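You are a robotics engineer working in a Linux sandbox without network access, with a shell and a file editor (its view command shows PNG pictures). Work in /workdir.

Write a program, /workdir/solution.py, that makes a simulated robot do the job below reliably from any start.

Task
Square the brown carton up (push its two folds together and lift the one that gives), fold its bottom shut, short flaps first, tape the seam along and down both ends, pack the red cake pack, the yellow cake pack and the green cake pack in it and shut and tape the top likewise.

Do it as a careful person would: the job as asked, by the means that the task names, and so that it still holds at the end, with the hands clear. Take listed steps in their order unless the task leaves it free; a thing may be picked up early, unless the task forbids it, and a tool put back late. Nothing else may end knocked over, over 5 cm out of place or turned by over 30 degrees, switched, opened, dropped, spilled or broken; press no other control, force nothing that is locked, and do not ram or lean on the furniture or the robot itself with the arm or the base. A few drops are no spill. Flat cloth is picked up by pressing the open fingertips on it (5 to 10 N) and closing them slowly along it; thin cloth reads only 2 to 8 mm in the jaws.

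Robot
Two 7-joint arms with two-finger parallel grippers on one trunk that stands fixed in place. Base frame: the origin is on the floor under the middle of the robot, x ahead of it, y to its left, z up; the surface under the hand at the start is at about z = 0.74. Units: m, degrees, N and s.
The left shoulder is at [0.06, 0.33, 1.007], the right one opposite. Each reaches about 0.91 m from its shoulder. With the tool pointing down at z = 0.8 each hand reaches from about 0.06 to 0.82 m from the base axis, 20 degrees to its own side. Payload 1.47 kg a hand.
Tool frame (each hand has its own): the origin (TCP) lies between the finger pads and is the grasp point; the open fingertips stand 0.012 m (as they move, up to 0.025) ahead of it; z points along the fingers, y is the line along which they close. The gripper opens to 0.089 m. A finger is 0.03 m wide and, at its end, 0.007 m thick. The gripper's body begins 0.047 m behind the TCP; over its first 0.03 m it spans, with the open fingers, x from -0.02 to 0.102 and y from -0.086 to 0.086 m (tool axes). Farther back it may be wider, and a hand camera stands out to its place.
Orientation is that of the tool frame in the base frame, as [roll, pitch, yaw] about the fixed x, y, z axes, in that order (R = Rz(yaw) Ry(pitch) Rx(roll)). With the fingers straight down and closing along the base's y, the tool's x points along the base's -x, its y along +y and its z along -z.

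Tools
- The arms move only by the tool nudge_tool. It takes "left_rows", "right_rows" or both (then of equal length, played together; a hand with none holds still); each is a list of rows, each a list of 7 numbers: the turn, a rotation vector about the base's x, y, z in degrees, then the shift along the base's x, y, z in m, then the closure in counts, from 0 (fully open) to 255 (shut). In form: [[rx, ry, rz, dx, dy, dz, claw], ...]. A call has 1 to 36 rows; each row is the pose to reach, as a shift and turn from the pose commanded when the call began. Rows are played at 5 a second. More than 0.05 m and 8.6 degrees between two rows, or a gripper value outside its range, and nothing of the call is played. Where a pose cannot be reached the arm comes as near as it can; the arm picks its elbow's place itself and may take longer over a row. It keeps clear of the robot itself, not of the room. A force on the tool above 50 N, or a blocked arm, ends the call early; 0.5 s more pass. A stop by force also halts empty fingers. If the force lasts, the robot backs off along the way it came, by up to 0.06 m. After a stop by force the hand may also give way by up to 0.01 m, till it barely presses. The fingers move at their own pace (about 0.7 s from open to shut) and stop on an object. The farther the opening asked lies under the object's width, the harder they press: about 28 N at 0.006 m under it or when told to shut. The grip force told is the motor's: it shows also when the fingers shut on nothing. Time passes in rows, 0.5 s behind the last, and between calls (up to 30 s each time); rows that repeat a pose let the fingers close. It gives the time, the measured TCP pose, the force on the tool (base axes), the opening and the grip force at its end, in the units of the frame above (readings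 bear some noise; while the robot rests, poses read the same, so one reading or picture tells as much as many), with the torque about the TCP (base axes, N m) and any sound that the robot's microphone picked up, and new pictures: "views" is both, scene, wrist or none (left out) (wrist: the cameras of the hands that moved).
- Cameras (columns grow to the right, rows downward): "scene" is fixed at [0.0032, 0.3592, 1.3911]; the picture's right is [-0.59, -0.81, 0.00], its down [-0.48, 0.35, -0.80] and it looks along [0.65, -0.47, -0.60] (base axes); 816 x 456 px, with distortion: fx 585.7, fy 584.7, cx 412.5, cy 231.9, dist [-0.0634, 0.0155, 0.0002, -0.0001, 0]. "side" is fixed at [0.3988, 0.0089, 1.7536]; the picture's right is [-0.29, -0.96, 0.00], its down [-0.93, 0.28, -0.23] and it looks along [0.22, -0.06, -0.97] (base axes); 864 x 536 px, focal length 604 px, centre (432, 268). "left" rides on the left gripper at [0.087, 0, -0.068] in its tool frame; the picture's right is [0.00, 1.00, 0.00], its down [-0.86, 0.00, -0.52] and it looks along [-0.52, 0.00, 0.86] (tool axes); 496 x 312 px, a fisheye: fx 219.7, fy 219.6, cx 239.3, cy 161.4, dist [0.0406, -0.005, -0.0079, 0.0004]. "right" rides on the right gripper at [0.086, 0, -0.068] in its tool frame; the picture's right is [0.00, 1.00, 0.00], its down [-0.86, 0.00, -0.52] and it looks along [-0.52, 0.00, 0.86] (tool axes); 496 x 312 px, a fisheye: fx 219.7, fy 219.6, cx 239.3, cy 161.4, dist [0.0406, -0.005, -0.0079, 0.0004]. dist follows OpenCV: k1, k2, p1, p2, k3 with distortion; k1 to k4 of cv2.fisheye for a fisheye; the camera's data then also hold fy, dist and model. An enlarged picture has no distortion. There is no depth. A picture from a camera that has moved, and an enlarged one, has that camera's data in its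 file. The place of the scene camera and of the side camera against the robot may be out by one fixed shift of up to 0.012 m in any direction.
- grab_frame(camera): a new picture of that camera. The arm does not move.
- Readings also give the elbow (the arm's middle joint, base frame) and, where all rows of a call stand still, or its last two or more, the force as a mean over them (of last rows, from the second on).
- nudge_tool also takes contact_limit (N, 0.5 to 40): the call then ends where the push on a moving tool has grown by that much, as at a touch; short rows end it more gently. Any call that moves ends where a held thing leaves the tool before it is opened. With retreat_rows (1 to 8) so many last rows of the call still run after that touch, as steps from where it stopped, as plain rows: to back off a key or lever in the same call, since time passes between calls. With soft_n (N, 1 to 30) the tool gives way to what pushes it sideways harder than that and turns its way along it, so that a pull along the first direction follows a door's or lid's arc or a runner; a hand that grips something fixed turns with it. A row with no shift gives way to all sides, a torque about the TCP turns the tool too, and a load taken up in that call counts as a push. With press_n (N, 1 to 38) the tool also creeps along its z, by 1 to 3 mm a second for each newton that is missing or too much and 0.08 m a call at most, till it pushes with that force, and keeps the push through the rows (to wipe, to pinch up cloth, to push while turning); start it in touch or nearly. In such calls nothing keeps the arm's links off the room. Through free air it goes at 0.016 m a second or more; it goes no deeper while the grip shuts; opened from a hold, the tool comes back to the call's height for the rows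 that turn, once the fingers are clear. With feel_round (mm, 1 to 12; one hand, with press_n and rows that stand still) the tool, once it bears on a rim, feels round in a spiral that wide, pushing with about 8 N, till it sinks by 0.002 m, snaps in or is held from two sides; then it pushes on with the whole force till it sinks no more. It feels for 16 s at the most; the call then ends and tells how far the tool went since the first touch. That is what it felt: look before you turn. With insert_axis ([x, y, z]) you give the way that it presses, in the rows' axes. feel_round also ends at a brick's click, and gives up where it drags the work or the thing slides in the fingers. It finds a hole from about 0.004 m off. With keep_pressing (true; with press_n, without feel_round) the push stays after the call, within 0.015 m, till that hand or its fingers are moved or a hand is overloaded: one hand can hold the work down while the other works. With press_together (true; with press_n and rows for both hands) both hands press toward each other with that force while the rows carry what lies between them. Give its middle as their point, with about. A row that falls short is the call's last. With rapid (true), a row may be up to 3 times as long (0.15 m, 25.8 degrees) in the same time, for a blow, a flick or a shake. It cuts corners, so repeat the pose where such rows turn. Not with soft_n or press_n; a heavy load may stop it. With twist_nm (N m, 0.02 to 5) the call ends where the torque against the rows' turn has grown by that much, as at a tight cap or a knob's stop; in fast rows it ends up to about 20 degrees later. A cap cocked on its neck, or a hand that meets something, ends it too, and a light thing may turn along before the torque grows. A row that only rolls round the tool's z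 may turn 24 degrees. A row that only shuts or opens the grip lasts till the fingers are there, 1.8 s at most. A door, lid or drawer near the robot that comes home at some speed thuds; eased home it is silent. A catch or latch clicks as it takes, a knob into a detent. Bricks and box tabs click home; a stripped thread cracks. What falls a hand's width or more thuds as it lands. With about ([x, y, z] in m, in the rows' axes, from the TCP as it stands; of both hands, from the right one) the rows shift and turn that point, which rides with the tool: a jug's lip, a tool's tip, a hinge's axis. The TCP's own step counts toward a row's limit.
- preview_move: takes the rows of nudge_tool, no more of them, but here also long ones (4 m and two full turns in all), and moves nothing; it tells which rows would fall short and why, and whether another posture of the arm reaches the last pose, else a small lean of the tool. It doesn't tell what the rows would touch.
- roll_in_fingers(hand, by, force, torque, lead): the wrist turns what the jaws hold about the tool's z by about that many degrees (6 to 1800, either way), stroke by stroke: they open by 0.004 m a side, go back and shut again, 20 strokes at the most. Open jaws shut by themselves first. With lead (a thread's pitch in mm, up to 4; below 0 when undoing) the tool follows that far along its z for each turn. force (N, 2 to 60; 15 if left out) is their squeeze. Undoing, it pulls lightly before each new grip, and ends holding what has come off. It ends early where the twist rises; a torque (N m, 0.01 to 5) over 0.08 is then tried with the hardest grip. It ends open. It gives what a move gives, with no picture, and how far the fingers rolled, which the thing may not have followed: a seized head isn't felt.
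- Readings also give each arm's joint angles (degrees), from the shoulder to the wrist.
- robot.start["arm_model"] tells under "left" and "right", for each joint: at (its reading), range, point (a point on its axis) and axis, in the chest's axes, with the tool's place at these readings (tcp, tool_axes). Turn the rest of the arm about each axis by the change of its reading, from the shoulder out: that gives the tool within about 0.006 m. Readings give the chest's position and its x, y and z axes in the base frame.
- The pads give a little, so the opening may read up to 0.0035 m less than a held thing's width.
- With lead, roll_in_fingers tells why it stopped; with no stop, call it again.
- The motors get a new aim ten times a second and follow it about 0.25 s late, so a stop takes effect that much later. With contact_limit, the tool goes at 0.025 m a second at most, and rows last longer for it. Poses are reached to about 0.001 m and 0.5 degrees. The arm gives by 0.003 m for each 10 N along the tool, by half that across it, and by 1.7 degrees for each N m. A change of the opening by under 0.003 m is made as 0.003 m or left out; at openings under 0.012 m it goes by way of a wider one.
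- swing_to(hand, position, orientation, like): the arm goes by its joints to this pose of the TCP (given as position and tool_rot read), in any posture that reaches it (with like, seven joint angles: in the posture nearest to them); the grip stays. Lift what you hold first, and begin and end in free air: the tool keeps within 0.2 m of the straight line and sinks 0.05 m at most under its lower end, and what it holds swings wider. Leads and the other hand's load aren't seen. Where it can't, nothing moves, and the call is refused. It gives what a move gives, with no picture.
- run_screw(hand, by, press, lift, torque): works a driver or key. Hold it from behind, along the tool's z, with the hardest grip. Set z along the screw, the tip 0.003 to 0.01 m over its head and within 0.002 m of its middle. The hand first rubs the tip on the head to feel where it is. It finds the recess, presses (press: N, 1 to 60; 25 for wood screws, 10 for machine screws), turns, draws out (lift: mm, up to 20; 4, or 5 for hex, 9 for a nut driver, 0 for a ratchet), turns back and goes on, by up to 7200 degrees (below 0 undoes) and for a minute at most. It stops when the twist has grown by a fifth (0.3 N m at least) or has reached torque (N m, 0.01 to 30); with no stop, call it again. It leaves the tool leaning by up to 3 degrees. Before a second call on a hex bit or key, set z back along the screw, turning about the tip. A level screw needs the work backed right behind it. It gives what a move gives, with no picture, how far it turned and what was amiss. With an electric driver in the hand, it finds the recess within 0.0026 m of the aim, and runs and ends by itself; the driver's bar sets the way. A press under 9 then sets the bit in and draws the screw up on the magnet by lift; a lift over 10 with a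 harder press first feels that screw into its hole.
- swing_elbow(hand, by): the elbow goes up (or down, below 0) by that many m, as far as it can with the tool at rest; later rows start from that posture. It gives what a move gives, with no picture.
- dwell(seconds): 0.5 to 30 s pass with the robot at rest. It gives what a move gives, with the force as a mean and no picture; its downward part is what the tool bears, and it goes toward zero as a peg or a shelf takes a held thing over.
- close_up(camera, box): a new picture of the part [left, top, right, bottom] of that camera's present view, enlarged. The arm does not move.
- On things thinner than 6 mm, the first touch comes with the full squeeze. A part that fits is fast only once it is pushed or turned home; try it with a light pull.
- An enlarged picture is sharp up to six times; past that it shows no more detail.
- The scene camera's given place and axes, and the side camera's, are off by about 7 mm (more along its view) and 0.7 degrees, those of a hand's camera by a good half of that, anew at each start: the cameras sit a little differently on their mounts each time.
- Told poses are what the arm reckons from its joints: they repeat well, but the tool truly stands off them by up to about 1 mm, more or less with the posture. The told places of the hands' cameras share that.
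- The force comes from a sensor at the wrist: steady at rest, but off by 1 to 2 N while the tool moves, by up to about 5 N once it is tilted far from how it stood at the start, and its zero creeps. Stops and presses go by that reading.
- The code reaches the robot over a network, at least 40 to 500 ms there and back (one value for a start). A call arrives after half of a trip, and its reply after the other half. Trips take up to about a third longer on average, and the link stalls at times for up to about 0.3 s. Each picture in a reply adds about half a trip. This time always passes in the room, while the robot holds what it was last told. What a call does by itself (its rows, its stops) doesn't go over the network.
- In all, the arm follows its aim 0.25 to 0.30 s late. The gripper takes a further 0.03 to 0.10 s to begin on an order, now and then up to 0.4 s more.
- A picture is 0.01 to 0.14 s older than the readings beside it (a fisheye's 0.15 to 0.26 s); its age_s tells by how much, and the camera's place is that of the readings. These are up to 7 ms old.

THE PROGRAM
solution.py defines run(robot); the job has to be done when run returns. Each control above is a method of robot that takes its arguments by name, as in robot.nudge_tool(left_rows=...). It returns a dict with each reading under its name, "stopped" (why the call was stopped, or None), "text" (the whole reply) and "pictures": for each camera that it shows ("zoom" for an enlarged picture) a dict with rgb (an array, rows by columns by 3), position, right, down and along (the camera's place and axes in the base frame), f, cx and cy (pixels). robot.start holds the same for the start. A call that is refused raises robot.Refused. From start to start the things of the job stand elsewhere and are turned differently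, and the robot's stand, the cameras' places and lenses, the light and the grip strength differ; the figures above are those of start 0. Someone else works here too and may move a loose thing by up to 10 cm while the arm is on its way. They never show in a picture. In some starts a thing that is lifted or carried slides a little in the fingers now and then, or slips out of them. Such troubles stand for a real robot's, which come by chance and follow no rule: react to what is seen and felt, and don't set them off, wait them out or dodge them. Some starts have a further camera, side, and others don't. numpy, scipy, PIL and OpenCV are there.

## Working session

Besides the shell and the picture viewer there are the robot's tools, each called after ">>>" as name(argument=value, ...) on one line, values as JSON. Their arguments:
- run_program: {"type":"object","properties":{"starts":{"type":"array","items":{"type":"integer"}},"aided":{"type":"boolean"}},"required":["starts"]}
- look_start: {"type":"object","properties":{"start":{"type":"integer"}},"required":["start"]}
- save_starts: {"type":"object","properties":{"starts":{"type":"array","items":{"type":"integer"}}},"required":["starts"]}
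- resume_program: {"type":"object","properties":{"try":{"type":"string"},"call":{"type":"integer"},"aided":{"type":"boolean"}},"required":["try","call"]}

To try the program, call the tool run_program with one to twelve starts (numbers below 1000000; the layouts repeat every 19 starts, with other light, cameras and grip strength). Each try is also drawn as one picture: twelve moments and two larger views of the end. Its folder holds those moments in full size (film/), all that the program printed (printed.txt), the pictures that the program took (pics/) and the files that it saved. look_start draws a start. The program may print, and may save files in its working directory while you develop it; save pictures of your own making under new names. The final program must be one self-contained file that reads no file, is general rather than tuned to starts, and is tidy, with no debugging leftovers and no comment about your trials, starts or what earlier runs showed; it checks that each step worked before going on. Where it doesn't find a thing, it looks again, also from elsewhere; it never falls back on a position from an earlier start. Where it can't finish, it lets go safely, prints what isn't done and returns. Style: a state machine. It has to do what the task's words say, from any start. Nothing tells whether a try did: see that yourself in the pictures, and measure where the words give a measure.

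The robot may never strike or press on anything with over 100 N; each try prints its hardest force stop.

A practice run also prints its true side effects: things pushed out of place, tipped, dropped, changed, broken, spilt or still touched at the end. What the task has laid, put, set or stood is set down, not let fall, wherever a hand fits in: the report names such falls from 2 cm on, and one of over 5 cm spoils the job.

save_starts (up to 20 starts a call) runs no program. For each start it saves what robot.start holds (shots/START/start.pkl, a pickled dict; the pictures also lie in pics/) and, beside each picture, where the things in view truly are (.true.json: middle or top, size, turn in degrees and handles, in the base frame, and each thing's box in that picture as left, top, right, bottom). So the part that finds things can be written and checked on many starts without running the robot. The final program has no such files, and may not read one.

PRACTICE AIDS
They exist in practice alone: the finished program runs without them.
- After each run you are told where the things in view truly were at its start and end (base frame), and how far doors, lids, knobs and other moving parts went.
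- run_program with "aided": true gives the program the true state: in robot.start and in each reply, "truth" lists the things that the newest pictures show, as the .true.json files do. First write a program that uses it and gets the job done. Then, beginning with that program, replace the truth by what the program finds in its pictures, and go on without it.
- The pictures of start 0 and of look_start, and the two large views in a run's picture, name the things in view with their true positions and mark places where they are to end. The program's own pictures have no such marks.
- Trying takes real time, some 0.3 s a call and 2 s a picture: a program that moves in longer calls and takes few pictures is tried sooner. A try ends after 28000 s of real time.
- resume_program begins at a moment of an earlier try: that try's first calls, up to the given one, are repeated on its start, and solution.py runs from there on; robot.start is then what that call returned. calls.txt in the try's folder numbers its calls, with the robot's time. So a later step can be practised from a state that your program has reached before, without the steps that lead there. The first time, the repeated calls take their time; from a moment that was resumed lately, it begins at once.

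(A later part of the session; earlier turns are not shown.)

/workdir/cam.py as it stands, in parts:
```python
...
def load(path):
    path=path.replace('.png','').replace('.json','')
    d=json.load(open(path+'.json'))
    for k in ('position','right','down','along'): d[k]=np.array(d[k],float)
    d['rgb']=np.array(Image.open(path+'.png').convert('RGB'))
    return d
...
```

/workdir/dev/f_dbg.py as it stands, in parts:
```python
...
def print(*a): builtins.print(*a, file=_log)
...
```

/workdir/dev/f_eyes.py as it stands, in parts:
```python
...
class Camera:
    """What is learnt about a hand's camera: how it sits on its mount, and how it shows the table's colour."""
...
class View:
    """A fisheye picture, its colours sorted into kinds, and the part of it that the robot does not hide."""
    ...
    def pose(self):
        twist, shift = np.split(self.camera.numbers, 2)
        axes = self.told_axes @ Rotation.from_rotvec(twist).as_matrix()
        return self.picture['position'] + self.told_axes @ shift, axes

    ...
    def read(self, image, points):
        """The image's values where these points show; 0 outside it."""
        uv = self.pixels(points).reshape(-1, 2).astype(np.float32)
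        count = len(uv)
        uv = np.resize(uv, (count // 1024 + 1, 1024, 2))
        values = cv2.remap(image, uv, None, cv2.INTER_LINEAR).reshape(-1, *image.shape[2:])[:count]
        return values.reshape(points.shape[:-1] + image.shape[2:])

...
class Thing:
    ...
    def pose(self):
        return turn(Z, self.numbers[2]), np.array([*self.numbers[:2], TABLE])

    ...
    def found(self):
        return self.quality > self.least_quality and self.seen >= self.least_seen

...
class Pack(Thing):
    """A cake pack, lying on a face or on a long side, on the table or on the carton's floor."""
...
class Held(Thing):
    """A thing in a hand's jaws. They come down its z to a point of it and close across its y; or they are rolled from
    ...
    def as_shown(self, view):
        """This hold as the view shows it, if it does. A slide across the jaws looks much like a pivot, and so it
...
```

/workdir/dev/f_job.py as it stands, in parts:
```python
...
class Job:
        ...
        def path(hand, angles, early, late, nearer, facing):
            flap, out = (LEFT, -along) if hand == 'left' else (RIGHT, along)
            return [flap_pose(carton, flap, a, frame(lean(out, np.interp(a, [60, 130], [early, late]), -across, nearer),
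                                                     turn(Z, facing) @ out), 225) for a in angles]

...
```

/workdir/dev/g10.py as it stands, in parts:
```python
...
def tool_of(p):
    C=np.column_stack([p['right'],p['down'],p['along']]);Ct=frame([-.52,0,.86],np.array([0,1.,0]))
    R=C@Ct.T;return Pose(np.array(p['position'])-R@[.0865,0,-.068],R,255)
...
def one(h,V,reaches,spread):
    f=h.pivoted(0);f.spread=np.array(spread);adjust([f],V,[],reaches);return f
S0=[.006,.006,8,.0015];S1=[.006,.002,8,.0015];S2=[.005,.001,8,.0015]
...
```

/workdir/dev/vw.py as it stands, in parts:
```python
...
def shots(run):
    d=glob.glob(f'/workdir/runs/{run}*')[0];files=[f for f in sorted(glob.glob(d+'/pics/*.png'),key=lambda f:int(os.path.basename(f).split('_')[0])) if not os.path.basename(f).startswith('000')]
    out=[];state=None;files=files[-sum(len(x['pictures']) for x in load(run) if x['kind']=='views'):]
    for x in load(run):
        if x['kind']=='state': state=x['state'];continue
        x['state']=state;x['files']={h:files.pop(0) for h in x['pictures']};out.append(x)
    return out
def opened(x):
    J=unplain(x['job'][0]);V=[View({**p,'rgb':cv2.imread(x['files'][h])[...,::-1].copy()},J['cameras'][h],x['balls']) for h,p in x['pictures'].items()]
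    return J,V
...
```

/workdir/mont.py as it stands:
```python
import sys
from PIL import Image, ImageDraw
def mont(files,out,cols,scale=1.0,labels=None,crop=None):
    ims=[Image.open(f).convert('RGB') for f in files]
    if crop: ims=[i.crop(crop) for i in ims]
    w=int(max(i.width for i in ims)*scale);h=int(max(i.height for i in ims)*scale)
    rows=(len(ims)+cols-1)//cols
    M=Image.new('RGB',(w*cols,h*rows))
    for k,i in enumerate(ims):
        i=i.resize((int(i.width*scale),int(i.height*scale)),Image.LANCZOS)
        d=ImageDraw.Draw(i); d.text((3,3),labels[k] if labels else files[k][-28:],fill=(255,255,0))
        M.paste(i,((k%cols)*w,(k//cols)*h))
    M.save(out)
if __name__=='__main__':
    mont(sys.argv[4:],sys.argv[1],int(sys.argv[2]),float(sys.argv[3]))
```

>>> resume_program(try="061_start78", call=465, aided=true)

```text
start 78: the program ran to its end; ended at 770 s after 5 calls; force stops 0; side effects: order front top is still touched; order walnut is still touched; picture: runs/063_start78/film.png
truly, at the start (base frame, m): brown carton middle [0.546, -0.002, 0.742], turned -95.0 degrees; red cake pack middle [0.411, 0.177, 0.759], turned -67.0 degrees; brown carton inside top [0.507, 0.001, 0.823], turned -95.0 degrees; yellow cake pack middle [0.543, 0.265, 0.759], turned -52.0 degrees; green cake pack middle [0.768, 0.278, 0.759], turned -2.0 degrees; brown carton back bottom flap middle [0.447, -0.154, 0.751], turned to 0.0 degrees (shut 90.0, open 0.0); brown carton back wall middle [0.533, -0.162, 0.751], turned to 178.0 degrees (shut 90.0, open 0.0); brown carton front bottom flap middle [0.46, 0.005, 0.742], turned to 0.0 degrees (shut 90.0, open 0.0); brown carton left bottom flap middle [0.466, 0.03, 0.748], turned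 to 0.0 degrees (shut 90.0, open 0.0); brown carton left wall middle [0.548, 0.023, 0.748], turned to 2.0 degrees (shut 90.0, open 0.0); brown carton back top flap middle [0.619, -0.169, 0.751], turned to 0.0 degrees (shut 90.0, open 0.0); brown carton front top flap middle [0.632, -0.01, 0.742], turned to 0.0 degrees (shut 90.0, open 0.0); brown carton left top flap middle [0.63, 0.016, 0.748], turned to 0.0 degrees (shut 90.0, open 0.0); leaflet middle [0.829, -0.02, 0.873], turned -109.0 degrees
truly, at the end (base frame, m): brown carton middle [0.571, -0.115, 0.787], turned -70.0 degrees; red cake pack middle [0.526, -0.216, 0.766], turned -158.0 degrees; brown carton inside top [0.494, -0.144, 0.748], turned -70.0 degrees; yellow cake pack middle [0.496, -0.129, 0.825], turned -159.0 degrees; green cake pack middle [0.768, 0.278, 0.759], turned -2.0 degrees; brown carton front top flap middle [0.582, -0.111, 0.872], turned to -17.8 degrees (shut 90.0, open 0.0); brown carton front bottom flap middle [0.532, -0.129, 0.742], turned to 90.2 degrees (shut 90.0, open 0.0); brown carton left top flap middle [0.457, -0.046, 0.87], turned to 0.0 degrees (shut 90.0, open 0.0); brown carton left bottom flap middle [0.472, -0.083, 0.746], turned to 89.9 degrees (shut 90.0, open 0.0); brown carton left wall middle [0.457, -0.046, 0.787], turned to 88.4 degrees (shut 90.0, open 0.0); brown carton back bottom flap middle [0.457, -0.162, 0.742], turned to 90.2 degrees (shut 90.0, open 0.0); brown carton back wall middle [0.419, -0.176, 0.787], turned to 91.6 degrees (shut 90.0, open 0.0); brown carton right bottom flap middle [0.517, -0.208, 0.746], turned to 89.9 degrees (shut 90.0, open 0.0); brown carton right top flap middle [0.532, -0.246, 0.87], turned to -0.0 degrees (shut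 90.0, open 0.0); brown carton back top flap middle [0.4, -0.183, 0.869], turned to -28.4 degrees (shut 90.0, open 0.0); brown carton right wall middle [0.532, -0.246, 0.787], turned to 88.4 degrees (shut 90.0, open 0.0)
truly, parts that move: brown carton back bottom flap turns from 90 (shut) to 0 (open) degrees: 0 at the start, 0 to 90.3 on the way, 90.2 at the end; brown carton back wall turns from 90 (shut) to 0 (open) degrees: 178 at the start, 45 to 178 on the way, 91.6 at the end; brown carton front bottom flap turns from 90 (shut) to 0 (open) degrees: 0 at the start, 0 to 90.3 on the way, 90.2 at the end; brown carton left bottom flap turns from 90 (shut) to 0 (open) degrees: 0 at the start, 0 to 122.5 on the way, 89.9 at the end; brown carton left wall turns from 90 (shut) to 0 (open) degrees: 2 at the start, 2 to 135 on the way, 88.4 at the end; brown carton back top flap turns from 90 (shut) to 0 (open) degrees: 0 at the start, -54.7 to 3.4 on the way, -28.4 at the end; brown carton front top flap turns from 90 (shut) to 0 (open) degrees: 0 at the start, -36 to 2.7 on the way, -17.8 at the end; brown carton left top flap turns from 90 (shut) to 0 (open) degrees: 0 at the start, 0 to 0 on the way, 0 at the end
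{'stopped': "stopped in row 27 (left hand): the force on the tool changed by as much as was asked; the commanded pose now lies on the row's line, as far along as the tool got", 'left_position': [0.5109, -0.1226, 0.8377], 'left_tool_rot': [179.9, 0.8, 20.6], 'left_force': [0.4, 0.1, 0.5], 'left_torque': [0.08, -0.1, 0.0], 'left_width': 0.0547, 'left_finger_force': 9.2}
[0.511, -0.1226, 0.8364] [2.0, -0.1, 3.5] [0.23, -0.21, -0.07] 0.0547 None
[0.5127, -0.1222, 0.8348] [1.8, 1.3, 6.9] [0.23, -0.45, 0.01] 0.0547 None
```

```bash
cd /workdir && cp solution_061.py solution.py && ls runs/063_start78/pics && python3 mont.py v/a.png 3 0.85 runs/061_start78/pics/513_left.png runs/061_start78/pics/561_left.png runs/061_start78/pics/626_left.png runs/061_start78/pics/681_left.png runs/063_start78/pics/*1_left.png runs/063_start78/pics/*2_right.png; for n in 501 513 549 561 611 626 667 681; do python3 - <<EOF
import json,numpy as np
d=json.load(open('runs/061_start78/pics/${n}_left.json'));z=np.array(d['along'])*.86-np.array(d['down'])*.52
print($n,d['position'],'tool z',z.round(3),'pitch',np.degrees(np.arccos(-z[2]/np.linalg.norm(z))).round(1))
EOF
done; cat dev/vw.py
```

```text
516_left.json
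516_left.png
517_right.json
517_right.png
518_scene.json
518_scene.png
501 [0.5042, 0.3164, 0.9613] tool z [-0.251  0.322 -0.918] pitch 24.0
513 [0.5489, -0.1078, 1.0783] tool z [ 0.381  0.141 -0.919] pitch 23.8
549 [0.5041, 0.3159, 0.962] tool z [-0.247  0.331 -0.916] pitch 24.3
561 [0.5485, -0.1067, 1.0792] tool z [ 0.384  0.143 -0.918] pitch 24.1
611 [0.8268, 0.275, 0.9491] tool z [ 0.21  -0.006 -0.983] pitch 12.1
626 [0.5479, -0.1245, 1.0655] tool z [ 0.199  0.069 -0.983] pitch 12.1
667 [0.8327, 0.273, 0.9613] tool z [ 0.407 -0.032 -0.918] pitch 24.0
681 [0.5528, -0.1235, 1.0788] tool z [ 0.384  0.137 -0.919] pitch 23.9
"""offline access to the views of a run: V(run) -> list of dicts with .views (View objects), job state"""
import pickle,sys,time,json,glob,os
for f in ('f_head','f_eyes','f_arm','f_hands','f_job'): exec(compile(open(f'/workdir/dev/{f}.py').read(),f,'exec'))
_d=open('/workdir/dev/f_dbg.py').read();exec(_d[_d.index('def plain'):_d.index('class Spy')]);exec(_d[_d.index('def tell'):_d.index('def snapshot')])
sys.path.insert(0,'/workdir');from go import load
np.set_printoptions(precision=3,suppress=True,linewidth=170)
_p=open('/workdir/dev/p0.py').read();exec(_p[_p.index('def draw'):])
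def shots(run):
    d=glob.glob(f'/workdir/runs/{run}*')[0];files=[f for f in sorted(glob.glob(d+'/pics/*.png'),key=lambda f:int(os.path.basename(f).split('_')[0])) if not os.path.basename(f).startswith('000')]
    out=[];state=None;files=files[-sum(len(x['pictures']) for x in load(run) if x['kind']=='views'):]
    for x in load(run):
        if x['kind']=='state': state=x['state'];continue
        x['state']=state;x['files']={h:files.pop(0) for h in x['pictures']};out.append(x)
    return out
def opened(x):
    J=unplain(x['job'][0]);V=[View({**p,'rgb':cv2.imread(x['files'][h])[...,::-1].copy()},J['cameras'][h],x['balls']) for h,p in x['pictures'].items()]
    return J,V
def at(run,n): return opened([x for x in shots(run) if n in x['n'].values()][0])Traceback (most recent call last):
  File "/workdir/mont.py", line 15, in <module>
    mont(sys.argv[4:],sys.argv[1],int(sys.argv[2]),float(sys.argv[3]))
    ~~~~^^^^^^^^^^^^^^^^^^^^^^^^^^^^^^^^^^^^^^^^^^^^^^^^^^^^^^^^^^^^^^
  File "/workdir/mont.py", line 4, in mont
    ims=[Image.open(f).convert('RGB') for f in files]
         ~~~~~~~~~~^^^
    fp = builtins.open(filename, "rb")
FileNotFoundError: [Errno 2] No such file or directory: 'runs/063_start78/pics/*1_left.png'
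```

View /workdir/v/a.png

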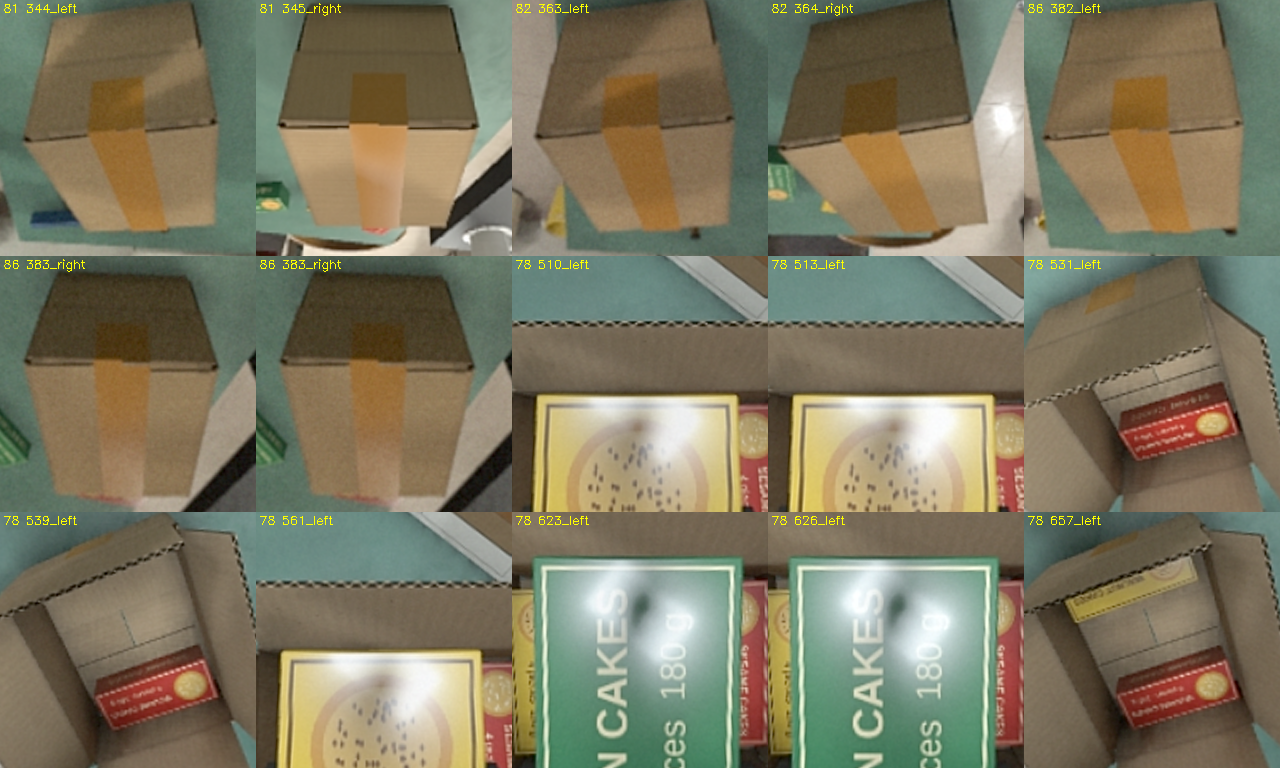

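```bash
cd /workdir && python3 mont.py v/a.png 3 0.85 runs/061_start78/pics/513_left.png runs/061_start78/pics/561_left.png runs/061_start78/pics/626_left.png runs/061_start78/pics/681_left.png runs/063_start78/pics/516_left.png runs/063_start78/pics/517_right.png; cat dev/g11.py; sed -n 150,293p dev/f_eyes.py
```

```text
_s=open('/workdir/dev/g10.py').read();exec(_s[:_s.index('variants=')])
P=[]
for run in [os.path.basename(d) for d in sorted(glob.glob('/workdir/runs/060_*')+glob.glob('/workdir/runs/057_*'))]:
    for x in shots(run):
        h=x['job'][0]['held']
        if h and h[2]['thing'][1]=='Pack' and list(x['n'])==[h[2]['hand']]: x['run']=run;P.append(x)
for name,DD in (('gun',D),('pack',P)):
    R=[]
    for x in DD:
        J,V=opened(x);h=J['held'];t=[t for n,t in x['truth'].items() if ('gun' in n if name=='gun' else h.thing.colour in n)]
        if not t: continue
        h.tool=tool_of(V[0].picture);h.numbers=np.zeros(4);row=[int(x['run'][-2:]),list(x['n'].values())[0],t[0]['tilt']]
        for s in (S0,[.006,.0015,8,.0015]):
            g=one(h,V,(16,10,5,3,3),s);axes,o=g.pose();c=o+axes@[0,0,.029 if name=='gun' else .019]
            row+=[g.quality,1000*g.numbers[1],g.numbers[2],np.degrees(np.arccos(min(1,axes[2,2])))-t[0]['tilt'],1000*np.linalg.norm(c-t[0]['centre'])]
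        R.append(row)
    R=np.array(R);d=R[:,3]-R[:,8];np.set_printoptions(precision=2)
    print(name,len(R),'free-tight q',np.percentile(d,[0,10,50,90,97,100]));print(R[np.argsort(-d)[:5]])
    print(' tilt err max free %.1f tight %.1f; place err mean/max free %.1f %.1f tight %.1f %.1f'%(np.abs(R[:,6]).max(),np.abs(R[:,11]).max(),R[:,7].mean(),R[:,7].max(),R[:,12].mean(),R[:,12].max()))
        on_table = (inside(places, table) > 0.015) & (np.linalg.norm(places - thing.numbers[:2], axis=-1) < reach)
        cells = int(max(np.abs(patch[2]).max() for patch in thing.pattern()) * 1.25 / self.CELL) + 1
        x, y = np.mgrid[-cells:cells + 1, -cells:cells + 1] * self.CELL
        scores = np.zeros((len(thing.yaws), *on_table.shape), np.float32)
        for score, yaw in zip(scores, thing.yaws):
            u, v = x * cos(yaw) + y * sin(yaw), y * cos(yaw) - x * sin(yaw)
            for kind, height, (u0, u1, v0, v1), weight in thing.pattern():
                patch = (u0 < u) & (u < u1) & (v0 < v) & (v < v1)
                score += weight * cv2.filter2D(self.map(kind, height), -1, patch / patch.sum())
        scores *= on_table
        found = []
        for _ in range(count):
            k, i, j = np.unravel_index(scores.argmax(), scores.shape)
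            found.append((scores[k, i, j], [self.XS[i], self.YS[j], thing.yaws[k]]))
            alike = np.abs(wrap(thing.yaws - thing.yaws[k], thing.period)) < 25
            scores[alike, max(i - 5, 0):i + 6, max(j - 5, 0):j + 6] = 0
        return [place for score, place in found if score > 0.7 * found[0][0]]


class Thing:
    """A model made of boxes, each with its kind of colour. Its numbers begin with x, y and yaw."""
    name, spread, tolerance = 'thing', np.array([0.05, 0.05, 20]), 0.007
    yaws, period, least_seen, least_quality = np.arange(-180, 0, 6), 180, 25, 0.55

    def __init__(self, *numbers):
        self.numbers = np.array(numbers, float)
        self.quality = self.seen = 0
        self.kinds = np.array([kind for kind, _ in self.parts()])
        self.marks = np.array([[i, axis, *np.insert(signs, axis, (2 * k + 1) / count - 1)]
                               for i, (kind, b) in enumerate(self.parts()) if kind
                               for axis, count in enumerate(np.rint(b[:, 4] / 0.006).astype(int))
                               for signs in itertools.product((-1.0, 1.0), repeat=2) for k in range(count)])

    def parts(self):
        """Kinds and boxes, in its own frame. The boxes of a kind make one outline, in the colour of its first word.

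        A box without a kind only hides what is behind it."""
        raise NotImplementedError

    def pattern(self):
        """What it shows from above: kinds of colour, heights, rectangles in its own frame, and weights."""
        raise NotImplementedError

    def pose(self):
        return turn(Z, self.numbers[2]), np.array([*self.numbers[:2], TABLE])

    def boxes(self):
        return placed([b for _, b in self.parts()], *self.pose())

    def bulk(self):
        """The boxes to keep clear of."""
        return self.boxes()

    def middle(self):
        return self.boxes()[0, :, 3]

    def found(self):
        return self.quality > self.least_quality and self.seen >= self.least_seen

    def merit(self):
        return self.quality ** 2 * self.seen ** 0.5

    def looks_right(self, views):
        """Whether the outline that was found is this thing's and not another's."""
        return True

    def shapes(self):
        """Other shapes that it may have taken."""
        return []

    def apart_from(self, other):
        x, y, yaw = self.numbers[:3] - other.numbers[:3]
        return np.hypot(x, y) > self.tolerance or abs(yaw) > 6

    def become(self, other):
        vars(self).update(vars(other))

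    def mark_points(self, boxes, which):
        """Places along the boxes' edges, and the directions of those edges."""
        marks = self.marks[which]
        b = boxes[marks[:, 0].astype(int)]
        return (b[:, :, 3] + np.einsum('nij,nj->ni', b[:, :, :3], marks[:, 2:] * b[:, :, 4]),
                b[np.arange(len(b)), :, marks[:, 1].astype(int)])

    def sight(self, view, others, reach):
        """Which marks lie on an outline found in the view, the planes through the camera in which it was found,
        and how many marks should show."""
        boxes, (eye, axes) = self.boxes(), view.pose()
        chosen, planes, due = [np.zeros(0, int)], [np.zeros((0, 3))], 0
        for kind in sorted(set(self.kinds) - {''}):
            which = np.flatnonzero(self.kinds[self.marks[:, 0].astype(int)] == kind)
            points, along = self.mark_points(boxes, which)
            across = np.cross(along, unit(points - eye))
            slanted, across = np.linalg.norm(across, axis=1) > 0.3, unit(across + 1e-9)
            hits = np.isfinite([first_hit(eye, unit(points + s * across - eye), boxes[self.kinds == kind])
                                for s in (-0.006, -0.0015, 0.0015, 0.006)])
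            side = (np.array([1, 1, -1, -1]) @ hits / 2).astype(int) * slanted
            which, points, along, outward = (a[side != 0] for a in (which, points, along, across * side[:, None]))
            hiding, away = [*others, *boxes[self.kinds != kind]], np.linalg.norm(points - eye, axis=1)
            clear = np.all([first_hit(eye, unit(points + s * outward - eye), hiding) > away - 0.006
                            for s in (-0.004, 0.004)], axis=0)
            if clear.any():
                offset, found, shows = view.edges(kind.split()[0], points, outward, reach)
                chosen.append(which[found & clear])
                planes.append((unit(np.cross(along, points + offset[:, None] * outward - eye)) @ axes)[found & clear])
                due += (shows & clear).sum()
        return np.concatenate(chosen), np.concatenate(planes), due


def adjust(things, views, others, reaches=(20, 12, 6, 3, 3), cameras=()):
    """Change the numbers of the things, and of the cameras, till the outlines lie on the edges in the views."""
    owners = [*things, *cameras]
    first, spread = (np.concatenate([getattr(o, name) for o in owners]) for name in ('numbers', 'spread'))
    cuts = np.cumsum([len(o.numbers) for o in owners])[:-1]

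    def misses(change):
        for owner, numbers in zip(owners, np.split(first + change * spread, cuts)):
            owner.numbers = numbers
        poses, found = [v.pose() for v in views], []
        for thing, sights in zip(things, sightings):
            boxes, parts = thing.boxes(), []
            for view, (eye, axes), (which, planes, _) in zip(views, poses, sights):
                lines = thing.mark_points(boxes, which)[0] - eye
                parts.append((lines @ axes * planes).sum(1) / view.grain(lines))
            found.append(np.concatenate(parts))
        return found

    change, one = np.zeros(len(first)), np.eye(len(first))
    for reach in reaches:
        hiding = [[*others, *(b for other in things if other is not thing for b in other.boxes())] for thing in things]
        sightings = [[thing.sight(view, boxes, reach) for view in views] for thing, boxes in zip(things, hiding)]
        miss = np.concatenate(misses(change))
        slope = np.array([np.concatenate(misses(change + 0.01 * e)) - miss for e in one]) / 0.01
        step = 0 * change
        for scale in (1, 0.5, 0.3, 0.2, 0.2):
            weighted = slope * 0.5 / (1 + ((miss + step @ slope) / (scale * reach)) ** 2)
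            step = np.linalg.solve(weighted @ slope.T + one, -weighted @ miss - change)
        change = change + step
        left = misses(change)
    for thing, sights, miss in zip(things, sightings, left):
        thing.seen = sum(due for _, _, due in sights)
        thing.quality = (np.abs(miss) < 1.5).sum() / (thing.seen + 5)
```

View /workdir/v/a.png

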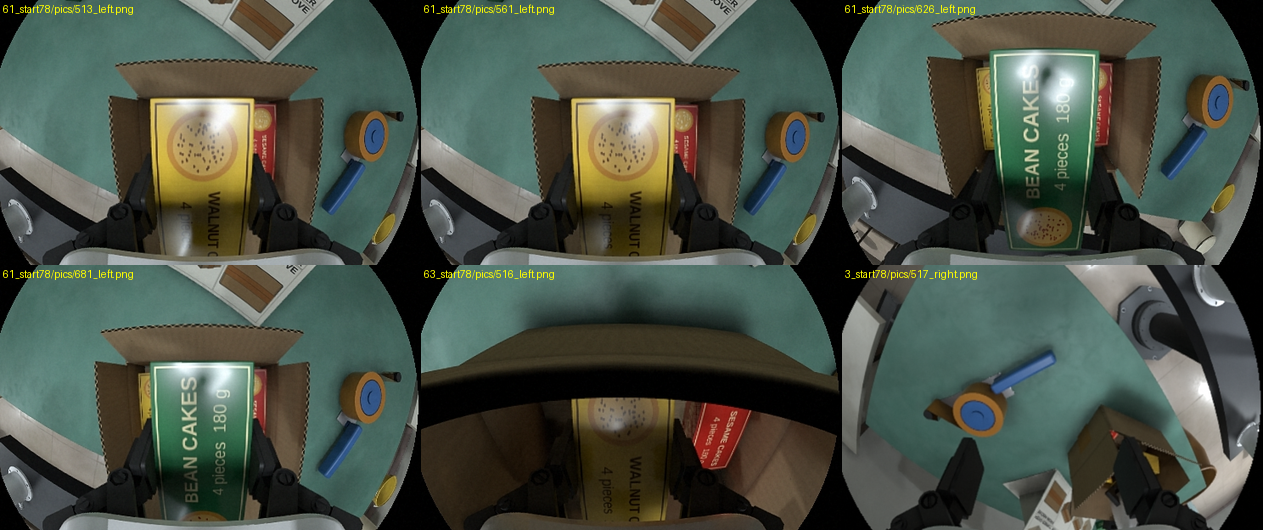

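```bash
cd /workdir && cat dev/g10.py; grep -n "def edges" -A42 dev/f_eyes.py; grep -n "class View" -A45 dev/f_eyes.py | head -75; grep -h "feel" runs/060_start*/log.txt | wc -l
```

```text
exec(open('/workdir/dev/vw.py').read())
import pickle
def tool_of(p):
    C=np.column_stack([p['right'],p['down'],p['along']]);Ct=frame([-.52,0,.86],np.array([0,1.,0]))
    R=C@Ct.T;return Pose(np.array(p['position'])-R@[.0865,0,-.068],R,255)
if not os.path.exists('/workdir/v/held.pkl'):
    D=[]
    for run in [os.path.basename(d) for d in sorted(glob.glob('/workdir/runs/060_*')+glob.glob('/workdir/runs/057_*'))]:
        for x in shots(run):
            h=x['job'][0]['held']
            if h and h[2]['thing'][1]=='Gun' and not h[2]['hangs'] and list(x['n'])==['right']: x['run']=run;D.append(x)
    pickle.dump(D,open('/workdir/v/held.pkl','wb'))
D=pickle.load(open('/workdir/v/held.pkl','rb'))
def one(h,V,reaches,spread):
    f=h.pivoted(0);f.spread=np.array(spread);adjust([f],V,[],reaches);return f
S0=[.006,.006,8,.0015];S1=[.006,.002,8,.0015];S2=[.005,.001,8,.0015]
variants={'now':lambda h,V:one(h,V,(16,10,5,3,3),S0),'up2':lambda h,V:one(h,V,(16,10,5,3,3),S1),'up1':lambda h,V:one(h,V,(16,10,5,3,3),S2),
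 'multi':lambda h,V:max((one(h,V,r,S0) for r in((16,10,5,3,3),(6,4,3,3))),key=lambda f:f.quality),
 'up1+free':lambda h,V:one(one(h,V,(16,10,5),S2),V,(3,3),S0)}
res={k:[] for k in variants};names=[]
for x in D:
    t=[t for n,t in x['truth'].items() if 'gun' in n]
    if not t: continue
    J,V=opened(x);h=J['held'];h.tool=tool_of(V[0].picture);h.numbers=np.zeros(4);names.append((x['run'][-2:],x['n']['right']))
    for k,f in variants.items():
        g=f(h,V);axes,o=g.pose();tilt=np.degrees(np.arccos(axes[2,2]));c=o+axes@[0,0,.029]
        res[k].append([tilt-t[0]['tilt'],1000*((c-t[0]['centre'])@axes)[2],1000*((c-t[0]['centre'])@axes)[0],g.quality,1000*g.numbers[1],g.numbers[2],t[0]['tilt']])
for k,r in res.items():
    r=np.array(r);s=r[:,6]>60
    print(k,len(r),'tilt err (upright) rms %.1f max %.1f'%(np.sqrt((r[s,0]**2).mean()),np.abs(r[s,0]).max()),'z err mean %.1f sd %.1f max %.1f'%(r[:,1].mean(),r[:,1].std(),np.abs(r[:,1]).max()),'x err %.1f sd %.1f'%(r[:,2].mean(),r[:,2].std()),'q %.2f min %.2f'%(r[:,3].mean(),r[:,3].min()),'up',np.percentile(r[:,4],[0,10,50,90,100]).round(1),'pivot',np.percentile(r[:,5],[0,10,50,90,100]).round(1))
    print('    worst',[(names[i],*r[i,[0,4,5]].round(1).tolist()) for i in np.argsort(-np.abs(r[:,0])*s)[:4]])
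106:    def edges(self, kind, points, outward, reach):
107-        """How far outward from each point that kind of colour ends, whether it does, and whether it could show."""
108-        steps = np.arange(-reach - 4, reach + 5)
109-        pixel = self.grain(points - self.pose()[0])
110-        lines = points[:, None] + steps[:, None] * (outward * pixel[:, None])[:, None]
111-        colour, free = self.read(self.kinds[kind], lines), self.read(self.free, lines) > 0.99
112-        windows = np.lib.stride_tricks.sliding_window_view
113-        drop = windows(colour, 9, 1) @ np.array([1, 2, 2, 1, 0, -1, -2, -2, -1]) / 6 * windows(free, 9, 1).all(-1)
114-        best = (drop * (1 - 0.3 * np.abs(steps[4:-4]) / reach)).argmax(1)
115-        each = np.arange(len(points))
116-        rgb = windows(self.read(self.rgb, lines), 7, 1)[each, best + 1]
117-        inner, outer = rgb[..., 0], rgb[..., -1]
118-        share = np.einsum('nck,nc->nk', rgb[..., 1:-1] - outer[..., None], inner - outer)
119-        share = np.clip(share / (((inner - outer) ** 2).sum(1, keepdims=True) + 1e-6), 0, 1)
120-        place = best - reach - 2.5 + share.sum(1)
121-        return place * pixel, drop[each, best] > 0.35, free[:, reach:reach + 9].all(1)
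122-
123-
124-class Plan:
125-    """Views laid together as maps from above."""
126-    CELL = 0.005
127-    XS, YS = np.arange(0.1, 1.25, CELL), np.arange(-0.95, 0.75, CELL)
128-
129-    def __init__(self, views):
130-        self.views, self.maps = views, {}
131-
132-    def map(self, kind, height):
133-        """How much each place at this height shows in that kind of colour; a fifth where no view shows it."""
134-        if (kind, height) not in self.maps:
135-            points = np.stack(np.broadcast_arrays(self.XS[:, None], self.YS, TABLE + height), -1)
136-            sums = sum(v.read(np.dstack([v.kinds[kind] * v.free, v.free]), points) for v in self.views)
137-            self.maps[kind, height] = (sums[..., 0] + 0.01) / (sums[..., 1] + 0.05)
138-        return self.maps[kind, height]
139-
140-    def table(self):
141-        """The outline of the table top."""
142-        top = cv2.morphologyEx((self.map('table', 0) > 0.6).astype(np.uint8), cv2.MORPH_OPEN, np.ones((5, 5)))
143-        _, labels, stats, _ = cv2.connectedComponentsWithStats(top)
144-        rows, columns = np.nonzero(top * (stats[labels, cv2.CC_STAT_AREA] > 0.03 * top.sum()))
145-        return cv2.convexHull(np.column_stack([self.XS[rows], self.YS[columns]]).astype(np.float32))[:, 0].astype(float)
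146-
147-    def candidates(self, thing, table, reach, count=3):
148-        """Places and yaws on the table, within reach of where the thing was, at which its pattern fits best."""
12:class View:
13-    """A fisheye picture, its colours sorted into kinds, and the part of it that the robot does not hide."""
14-
15-    def __init__(self, picture, camera, balls):
16-        self.camera, self.picture = camera, picture
17-        self.told_axes = np.column_stack([picture['right'], picture['down'], picture['along']])
18-        self.focal = np.array([picture['f'], picture['fy']])
19-        self.middle = np.array([picture['cx'], picture['cy']])
20-        self.rgb = picture['rgb'].astype(np.float32)
21-        self.free = self.unhidden(balls)
22-        self.kinds = self.sort_colours()
23-
24-    def pose(self):
25-        twist, shift = np.split(self.camera.numbers, 2)
26-        axes = self.told_axes @ Rotation.from_rotvec(twist).as_matrix()
27-        return self.picture['position'] + self.told_axes @ shift, axes
28-
29-    def bend(self, angle):
30-        return angle * np.polyval([*self.picture['dist'][::-1], 1], angle * angle)
31-
32-    def pixels(self, points):
33-        origin, axes = self.pose()
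34-        d = (points - origin) @ axes
35-        off = np.hypot(d[..., 0], d[..., 1]) + 1e-12
36-        angle = np.minimum(np.arctan2(off, d[..., 2]), 1.4)
37-        return d[..., :2] * (self.bend(angle) / off)[..., None] * self.focal + self.middle
38-
39-    def read(self, image, points):
40-        """The image's values where these points show; 0 outside it."""
41-        uv = self.pixels(points).reshape(-1, 2).astype(np.float32)
42-        count = len(uv)
43-        uv = np.resize(uv, (count // 1024 + 1, 1024, 2))
44-        values = cv2.remap(image, uv, None, cv2.INTER_LINEAR).reshape(-1, *image.shape[2:])[:count]
45-        return values.reshape(points.shape[:-1] + image.shape[2:])
46-
47-    def unhidden(self, balls):
48-        rows, columns = self.rgb.shape[:2]
49-        pixels = np.stack(np.meshgrid(np.arange(0.5, columns, 2), np.arange(0.5, rows, 2)), -1)
50-        grid = (pixels - self.middle) / self.focal
51-        off = np.linalg.norm(grid, axis=-1, keepdims=True) + 1e-9
52-        angles = np.linspace(0, 1.4, 100)
53-        angle = np.interp(off, self.bend(angles), angles)
54-        origin, axes = self.pose()
55-        rays = np.concatenate([grid / off * np.sin(angle), np.cos(angle)], -1) @ axes.T
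56-        free = angle[..., 0] < 1.06
57-        for *centre, radius in balls:
119
```

```bash
cd /workdir && cat > dev/g13.py <<'EOF'
"""in-hand fits of packs: runs with truth, and run 061 (hold guessed from the pose)"""
_s=open('/workdir/dev/g10.py').read();exec(_s[:_s.index('variants=')])
import cam
def sets():
    for run in [os.path.basename(d) for d in sorted(glob.glob('/workdir/runs/060_*')+glob.glob('/workdir/runs/057_*'))]:
        for x in shots(run):
            h=x['job'][0]['held']
            if h and h[2]['thing'][1]=='Pack' and list(x['n'])==[h[2]['hand']]:
                J,V=opened(x);h=J['held'];t=[t for n,t in x['truth'].items() if h.thing.colour in n]
                h.tool=tool_of(V[0].picture);h.numbers=np.zeros(4)
                yield run[-2:],list(x['n'].values())[0],h,V,t[0] if t else None
    for n,colour,pitch,off in ((458,'red',None,None),(513,'yellow',24,None),(561,'yellow',24,None),(626,'green',12,None),(681,'green',24,None)):
        p=cam.load(f'/workdir/runs/061_start78/pics/{n}_left');tool=tool_of(p);pitch=round(np.degrees(np.arccos(-tool.R[2,2])))
        V=[View(p,Camera(),BALLS(tool))]
        hs=[Held(Pack(colour,0,0,0),'left',[o,0,.035],pitch) for o in (0,-.012,.012)]
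        for h in hs: h.tool=tool
        h=min(hs,key=lambda h:abs(one(h,V,(16,10,5,3),[.01,.0003,.5,.0015]).numbers[0]))
        yield '78',n,h,V,None
x=[x for x in shots('060_start57') if x['job'][0]['held'] and x['job'][0]['held'][2]['thing'][1]=='Pack' and list(x['n'])==['left']][0]
J,V=opened(x);t0=tool_of(V[0].picture);B=x['balls'];B=B[np.linalg.norm(B[:,:3]-t0.p,axis=1)<.2];L=(B[:,:3]-t0.p)@t0.R
BALLS=lambda t:np.column_stack([t.p+L@t.R.T,B[:,3]])
if __name__=='__main__':
  for run,n,h,V,t in sets():
    out=[]
    for r,s in (((6,4,3,3),[.004,.001,2,.0015]),((16,10,5,3,3),[.006,.0015,8,.0015]),((16,10,5,3,3),S0)):
        g=one(h,V,r,s);out.append('q%.2f/%d %5.1f %5.1f %5.1f'%(g.quality,g.seen,*(g.numbers[:3]*[1000,1000,1])))
    g=h.as_shown(V[0]);e=None
    if t: e=np.degrees(np.arccos(min(1,g.pose()[0][2,2])))-t['tilt'];still=np.degrees(np.arccos(min(1,h.pose()[0][2,2])))-t['tilt']
    if run=='78' or abs(g.numbers[2])>4 or t and max(abs(e),abs(still))>3: print(run,n,h.thing.colour[0],h.pitch,' | '.join(out),'-> %.1f'%g.numbers[2],'' if e is None else 'err %.1f still %.1f'%(e,still))
EOF
OMP_NUM_THREADS=1 python3 dev/g13.py
```

```text
41 519 y 12 q0.59/17   1.1   0.1   1.5 | q0.59/17  -0.4   0.1   4.8 | q0.64/17   0.0   0.1   4.1 -> 4.8 err 4.7 still 0.0
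43 493 r 12 q0.42/19  -1.5   0.1  -0.7 | q0.67/13  -1.5   0.4   9.8 | q0.58/21  -1.6   8.9  -0.9 -> 9.8 err 6.8 still -2.7
43 548 y 12 q0.48/16   0.3  -0.0   0.2 | q0.47/25   1.4  -0.2  -5.9 | q0.45/24   0.5  -3.3  -6.9 -> -5.9 err 2.9 still -2.4
43 555 y 12 q0.60/15   1.4   0.2   0.8 | q0.39/23   1.3   1.1  -6.9 | q0.82/17   0.8   7.4  -4.0 -> -4.0 err 1.3 still 5.3
43 593 y 18 q0.61/13   0.6   0.2   0.2 | q0.75/15   5.5   0.1 -14.6 | q0.71/16   4.6   2.0 -12.7 -> -14.6 err 14.6 still 0.0
45 384 r 24 q0.36/9   0.3   0.1   0.2 | q0.57/9   0.2   0.2   5.4 | q0.64/9   0.0   3.1   3.8 -> 5.4 err 5.3 still 0.0
45 458 y 18 q0.50/11  -0.2   0.1   0.3 | q0.48/20   6.4   0.3 -19.3 | q0.44/20   5.5   7.6 -13.2 -> -19.3 err 19.4 still 0.6
47 405 r 24 q0.53/10   0.9   0.0   0.1 | q0.64/9   0.8   0.3   6.2 | q0.60/10   0.8   2.6   3.5 -> 6.2 err 6.0 still 0.0
49 431 r 24 q0.63/14   1.8   0.1  -0.6 | q0.64/9   2.5   0.2   4.1 | q0.64/9   2.4   2.2   2.3 -> 4.1 err 4.3 still 0.4
58 394 r 24 q0.74/14   0.9   0.1  -0.7 | q0.50/9   1.4   0.2   4.0 | q0.64/9   1.1   3.2   4.0 -> 4.0 err 3.9 still 0.0
58 507 g 24 q0.50/15   0.4  -0.1  -0.8 | q0.56/11   3.0  -0.3  -7.0 | q0.53/12   0.9  -4.5  -3.3 -> -7.0 err 7.0 still 0.5
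62 1065 r 12 q0.58/14  -0.2   0.2   0.9 | q0.67/13   0.1   0.2   3.4 | q0.72/13   0.4   1.2   1.3 -> 3.4 err 3.4 still 0.0
72 449 r 12 q0.74/14  -0.6   0.2   0.7 | q0.61/13  -0.8   0.2   3.9 | q0.68/14  -0.7   2.9   3.3 -> 3.9 err 4.1 still 0.6
75 471 r 24 q0.64/9   2.0   0.1   0.3 | q0.57/9   1.6   0.2   4.6 | q0.64/9   1.4   2.9   3.4 -> 4.6 err 2.7 still -1.5
75 528 y 12 q0.55/15  -0.8   0.1   0.3 | q0.50/21  -0.9   0.3  -4.8 | q0.58/21  -1.0   3.2  -4.9 -> -4.8 err 4.8 still 0.2
78 458 r 24 q0.43/9  -3.0   0.1   0.3 | q0.50/9  -3.3   0.2   3.9 | q0.64/9  -3.4   2.2   2.6 -> 3.9 
78 513 y 24 q0.50/9  -3.7   0.0   0.1 | q0.63/14  -4.0   0.2  -4.7 | q0.63/14  -3.9   2.0  -4.7 -> -4.7 
78 561 y 24 q0.50/9  -3.7   0.0   0.1 | q0.63/14  -3.9   0.1  -4.6 | q0.47/10  -4.1   1.8  -4.1 -> -4.6 
78 626 g 12 q0.45/15  -1.1  -0.1  -0.5 | q0.38/19   0.3  -0.2  -9.7 | q0.62/21  -0.8  -2.7  -6.8 -> -6.8 
78 681 g 24 q0.36/9  -4.1  -0.0  -0.1 | q0.11/13  -1.0  -0.2  -5.8 | q0.56/11  -1.4  -2.0  -9.7 -> -9.7 
```

```bash
cd /workdir && cat > dev/g14.py <<'EOF'
_s=open('/workdir/dev/g13.py').read();exec(_s[:_s.index('if __name__')])
S=list(sets())
def shown(h,V,pv,R=(16,10,5,3,3)):
    firm,slid=(one(h,V,R,[.006,a,pv,.0015]) for a in (.0015,.006))
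    fit=slid if slid.quality>firm.quality+.15 or not firm.found() else firm
    return fit if fit.found() else h
for name,f in [('none',lambda h,V:h)]+[(f'pv{pv}',lambda h,V,pv=pv:shown(h,V,pv)) for pv in (8,3,2,1.2)]:
    E=[];own=[]
    for run,n,h,V,t in S:
        g=f(h,V)
        if not t: own.append(g.numbers[:3]*[1000,1000,1]);continue
        axes,o=g.pose();d=1000*(o+axes@[0,0,.019]-t['centre'])@axes
        E.append([np.degrees(np.arccos(min(1,axes[2,2])))-t['tilt'],*d,g is h])
    E=np.array(E);A=np.abs(E)
    print(name,len(E),'tilt rms %.1f max %.1f | along rms %.1f max %.1f | across rms %.1f max %.1f | up rms %.1f max %.1f'%tuple(v for k in range(4) for v in (np.sqrt((E[:,k]**2).mean()),A[:,k].max())),'unfound',int(E[:,4].sum()),'78:',np.array(own)[:,2].round(1))
EOF
OMP_NUM_THREADS=1 python3 dev/g14.py; grep -n "^class Gun" -A14 dev/f_eyes.py; sed -n 400,450p dev/f_job.py
```

```text
none 74 tilt rms 1.0 max 5.3 | along rms 1.0 max 2.5 | across rms 0.5 max 1.1 | up rms 1.7 max 6.7 unfound 74 78: [0. 0. 0. 0. 0.]
pv8 74 tilt rms 3.8 max 19.4 | along rms 1.4 max 3.6 | across rms 0.8 max 2.7 | up rms 2.4 max 7.9 unfound 2 78: [ 3.9 -4.7 -4.6 -6.8 -9.7]
pv3 74 tilt rms 1.6 max 6.2 | along rms 1.3 max 4.4 | across rms 0.7 max 2.3 | up rms 2.5 max 9.4 unfound 0 78: [ 0.7  0.3 -3.3 -0.7 -3.7]
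pv2 74 tilt rms 1.2 max 5.8 | along rms 1.4 max 3.9 | across rms 0.7 max 2.4 | up rms 2.5 max 7.6 unfound 0 78: [0.3 0.1 0.1 0.  0. ]
pv1.2 74 tilt rms 1.1 max 5.7 | along rms 1.2 max 3.6 | across rms 0.7 max 2.3 | up rms 2.6 max 7.5 unfound 2 78: [ 0.1  0.   0.  -0.2  0. ]
340:class Gun(Thing):
341-    """The tape gun: x runs along the handle toward the roller, z along the roll's axle, away from the side plate.
342-
343-    It belongs on that plate. Its last three numbers count only after a fall: pitch, roll, how far it is raised."""
344-    name, yaws, period = 'tape gun', np.arange(-180, 180, 6), 360
345-    HANDLE, ROLL, ROLLER = np.array([[-0.0915, -0.0175, 0.029], [0.033, 0.01, 0.029], [0.140, -0.049, 0.029]])
346-    NOSE = ROLLER + 0.012 * X
347-    ROLLER_RADIUS = 0.014
348-    outline = (-0.153, 0.153), (-0.06, 0.06)
349-
350-    def __init__(self, x, y, yaw, *tumble):
351-        self.spread = np.array([0.05, 0.05, 20, *((15, 15, 0.03) if tumble else (0, 0, 0))])
352-        self.tolerance = 0.018 if tumble else 0.007
353-        super().__init__(x, y, yaw, *(tumble or (0, 0, 0)))
354-        self.marks = self.marks[(self.marks[:, 0] == 0) | (self.marks[:, 1] != 0)]  # of the discs, only the rims

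    def way_down(self, held, dip):
        """For the hanging gun: onto its nose, and drawn out till it lies in its place or leans so as to tip there."""
        axes, origin = self.home
        tilted = axes @ turn(X, -50 * abs(held.rolled[2, 1]))
        axes, origin = tilted, origin + (axes - tilted) @ Gun.ROLL
        origin = origin + (TABLE - corners(placed([b for _, b in held.parts()], axes, origin))[:, 2].min()) * Z
        arc = held.arc(axes, origin, np.linspace(dip, 1, 7), 255)
        return [shifted(arc[0], 0.07 * Z), *arc]

    def put_back(self):
        """Set the held thing down where it was taken from."""
        hands, held, (axes, origin) = self.hands, self.held, self.home
        hand, claw = held.hand, hands.aim[held.hand].claw

        def level():
            return [held.hand_for(axes, origin, claw, z) for z in (0.045, 0.015, 0)]

        for _ in range(3):
            with hands.laden(hand, ()):
                ways = hands.plans(hand, [()], (lambda: self.way_down(held, self.DIP)) if held.hangs else level,
                                   self.room(), seeds=80)
            self.approach(**{hand: hands.handiest(hand, ways, hands.joints(hand), self.room())})
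            pivot = held.numbers[2]
            self.feel()
            if abs(held.numbers[2] - pivot) < 12:
                break
        if held.hangs:
            nose = held.pose()[0][:, 0] @ (axes @ [[1, 0], [0, 0], [0, -1]])
            down = [pose._replace(R=hands.aim[hand].R) for pose in self.way_down(held, bearing(nose))]
            hands.move(0.05, touch=15, **{hand: down})
            require(hands.aim[hand].p[2] < TABLE + 0.09, 'the tape gun does not lie down')
        else:
            hands.move(0.06, **{hand: level()[1:2]})
            require(hands.shift(hand, -0.027 * Z, 0.02, touch=3), f'the table is not felt under the {held.thing.name}')
        self.unload(axes, origin)
        hands.grip(hand, claw_for(held.width + (0.05 if held.hangs else 0.025)))
        hands.shift(hand, 0.1 * Z)

    # ------------------------------------------------------------------------------------------ making room

    def reach(self, hand, points):
        return np.linalg.norm((points - self.hands.arms[hand].shoulder)[..., :2], axis=-1)

    def hand_at(self, thing):
        return 'left' if self.reach('left', thing.middle()) < self.reach('right', thing.middle()) + 0.07 else 'right'

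    def work_spot(self, pack_weight=10):
        """Where the carton is to stand: near to both shoulders, turned so that the gun can run along its seam."""
        places = np.array(list(itertools.product(np.arange(0.4, 0.72, 0.01), np.arange(-0.32, 0, 0.01), (-65, -72))))
        base = footprints(places, (-0.11, 0.11), (-0.085, 0.085))
```

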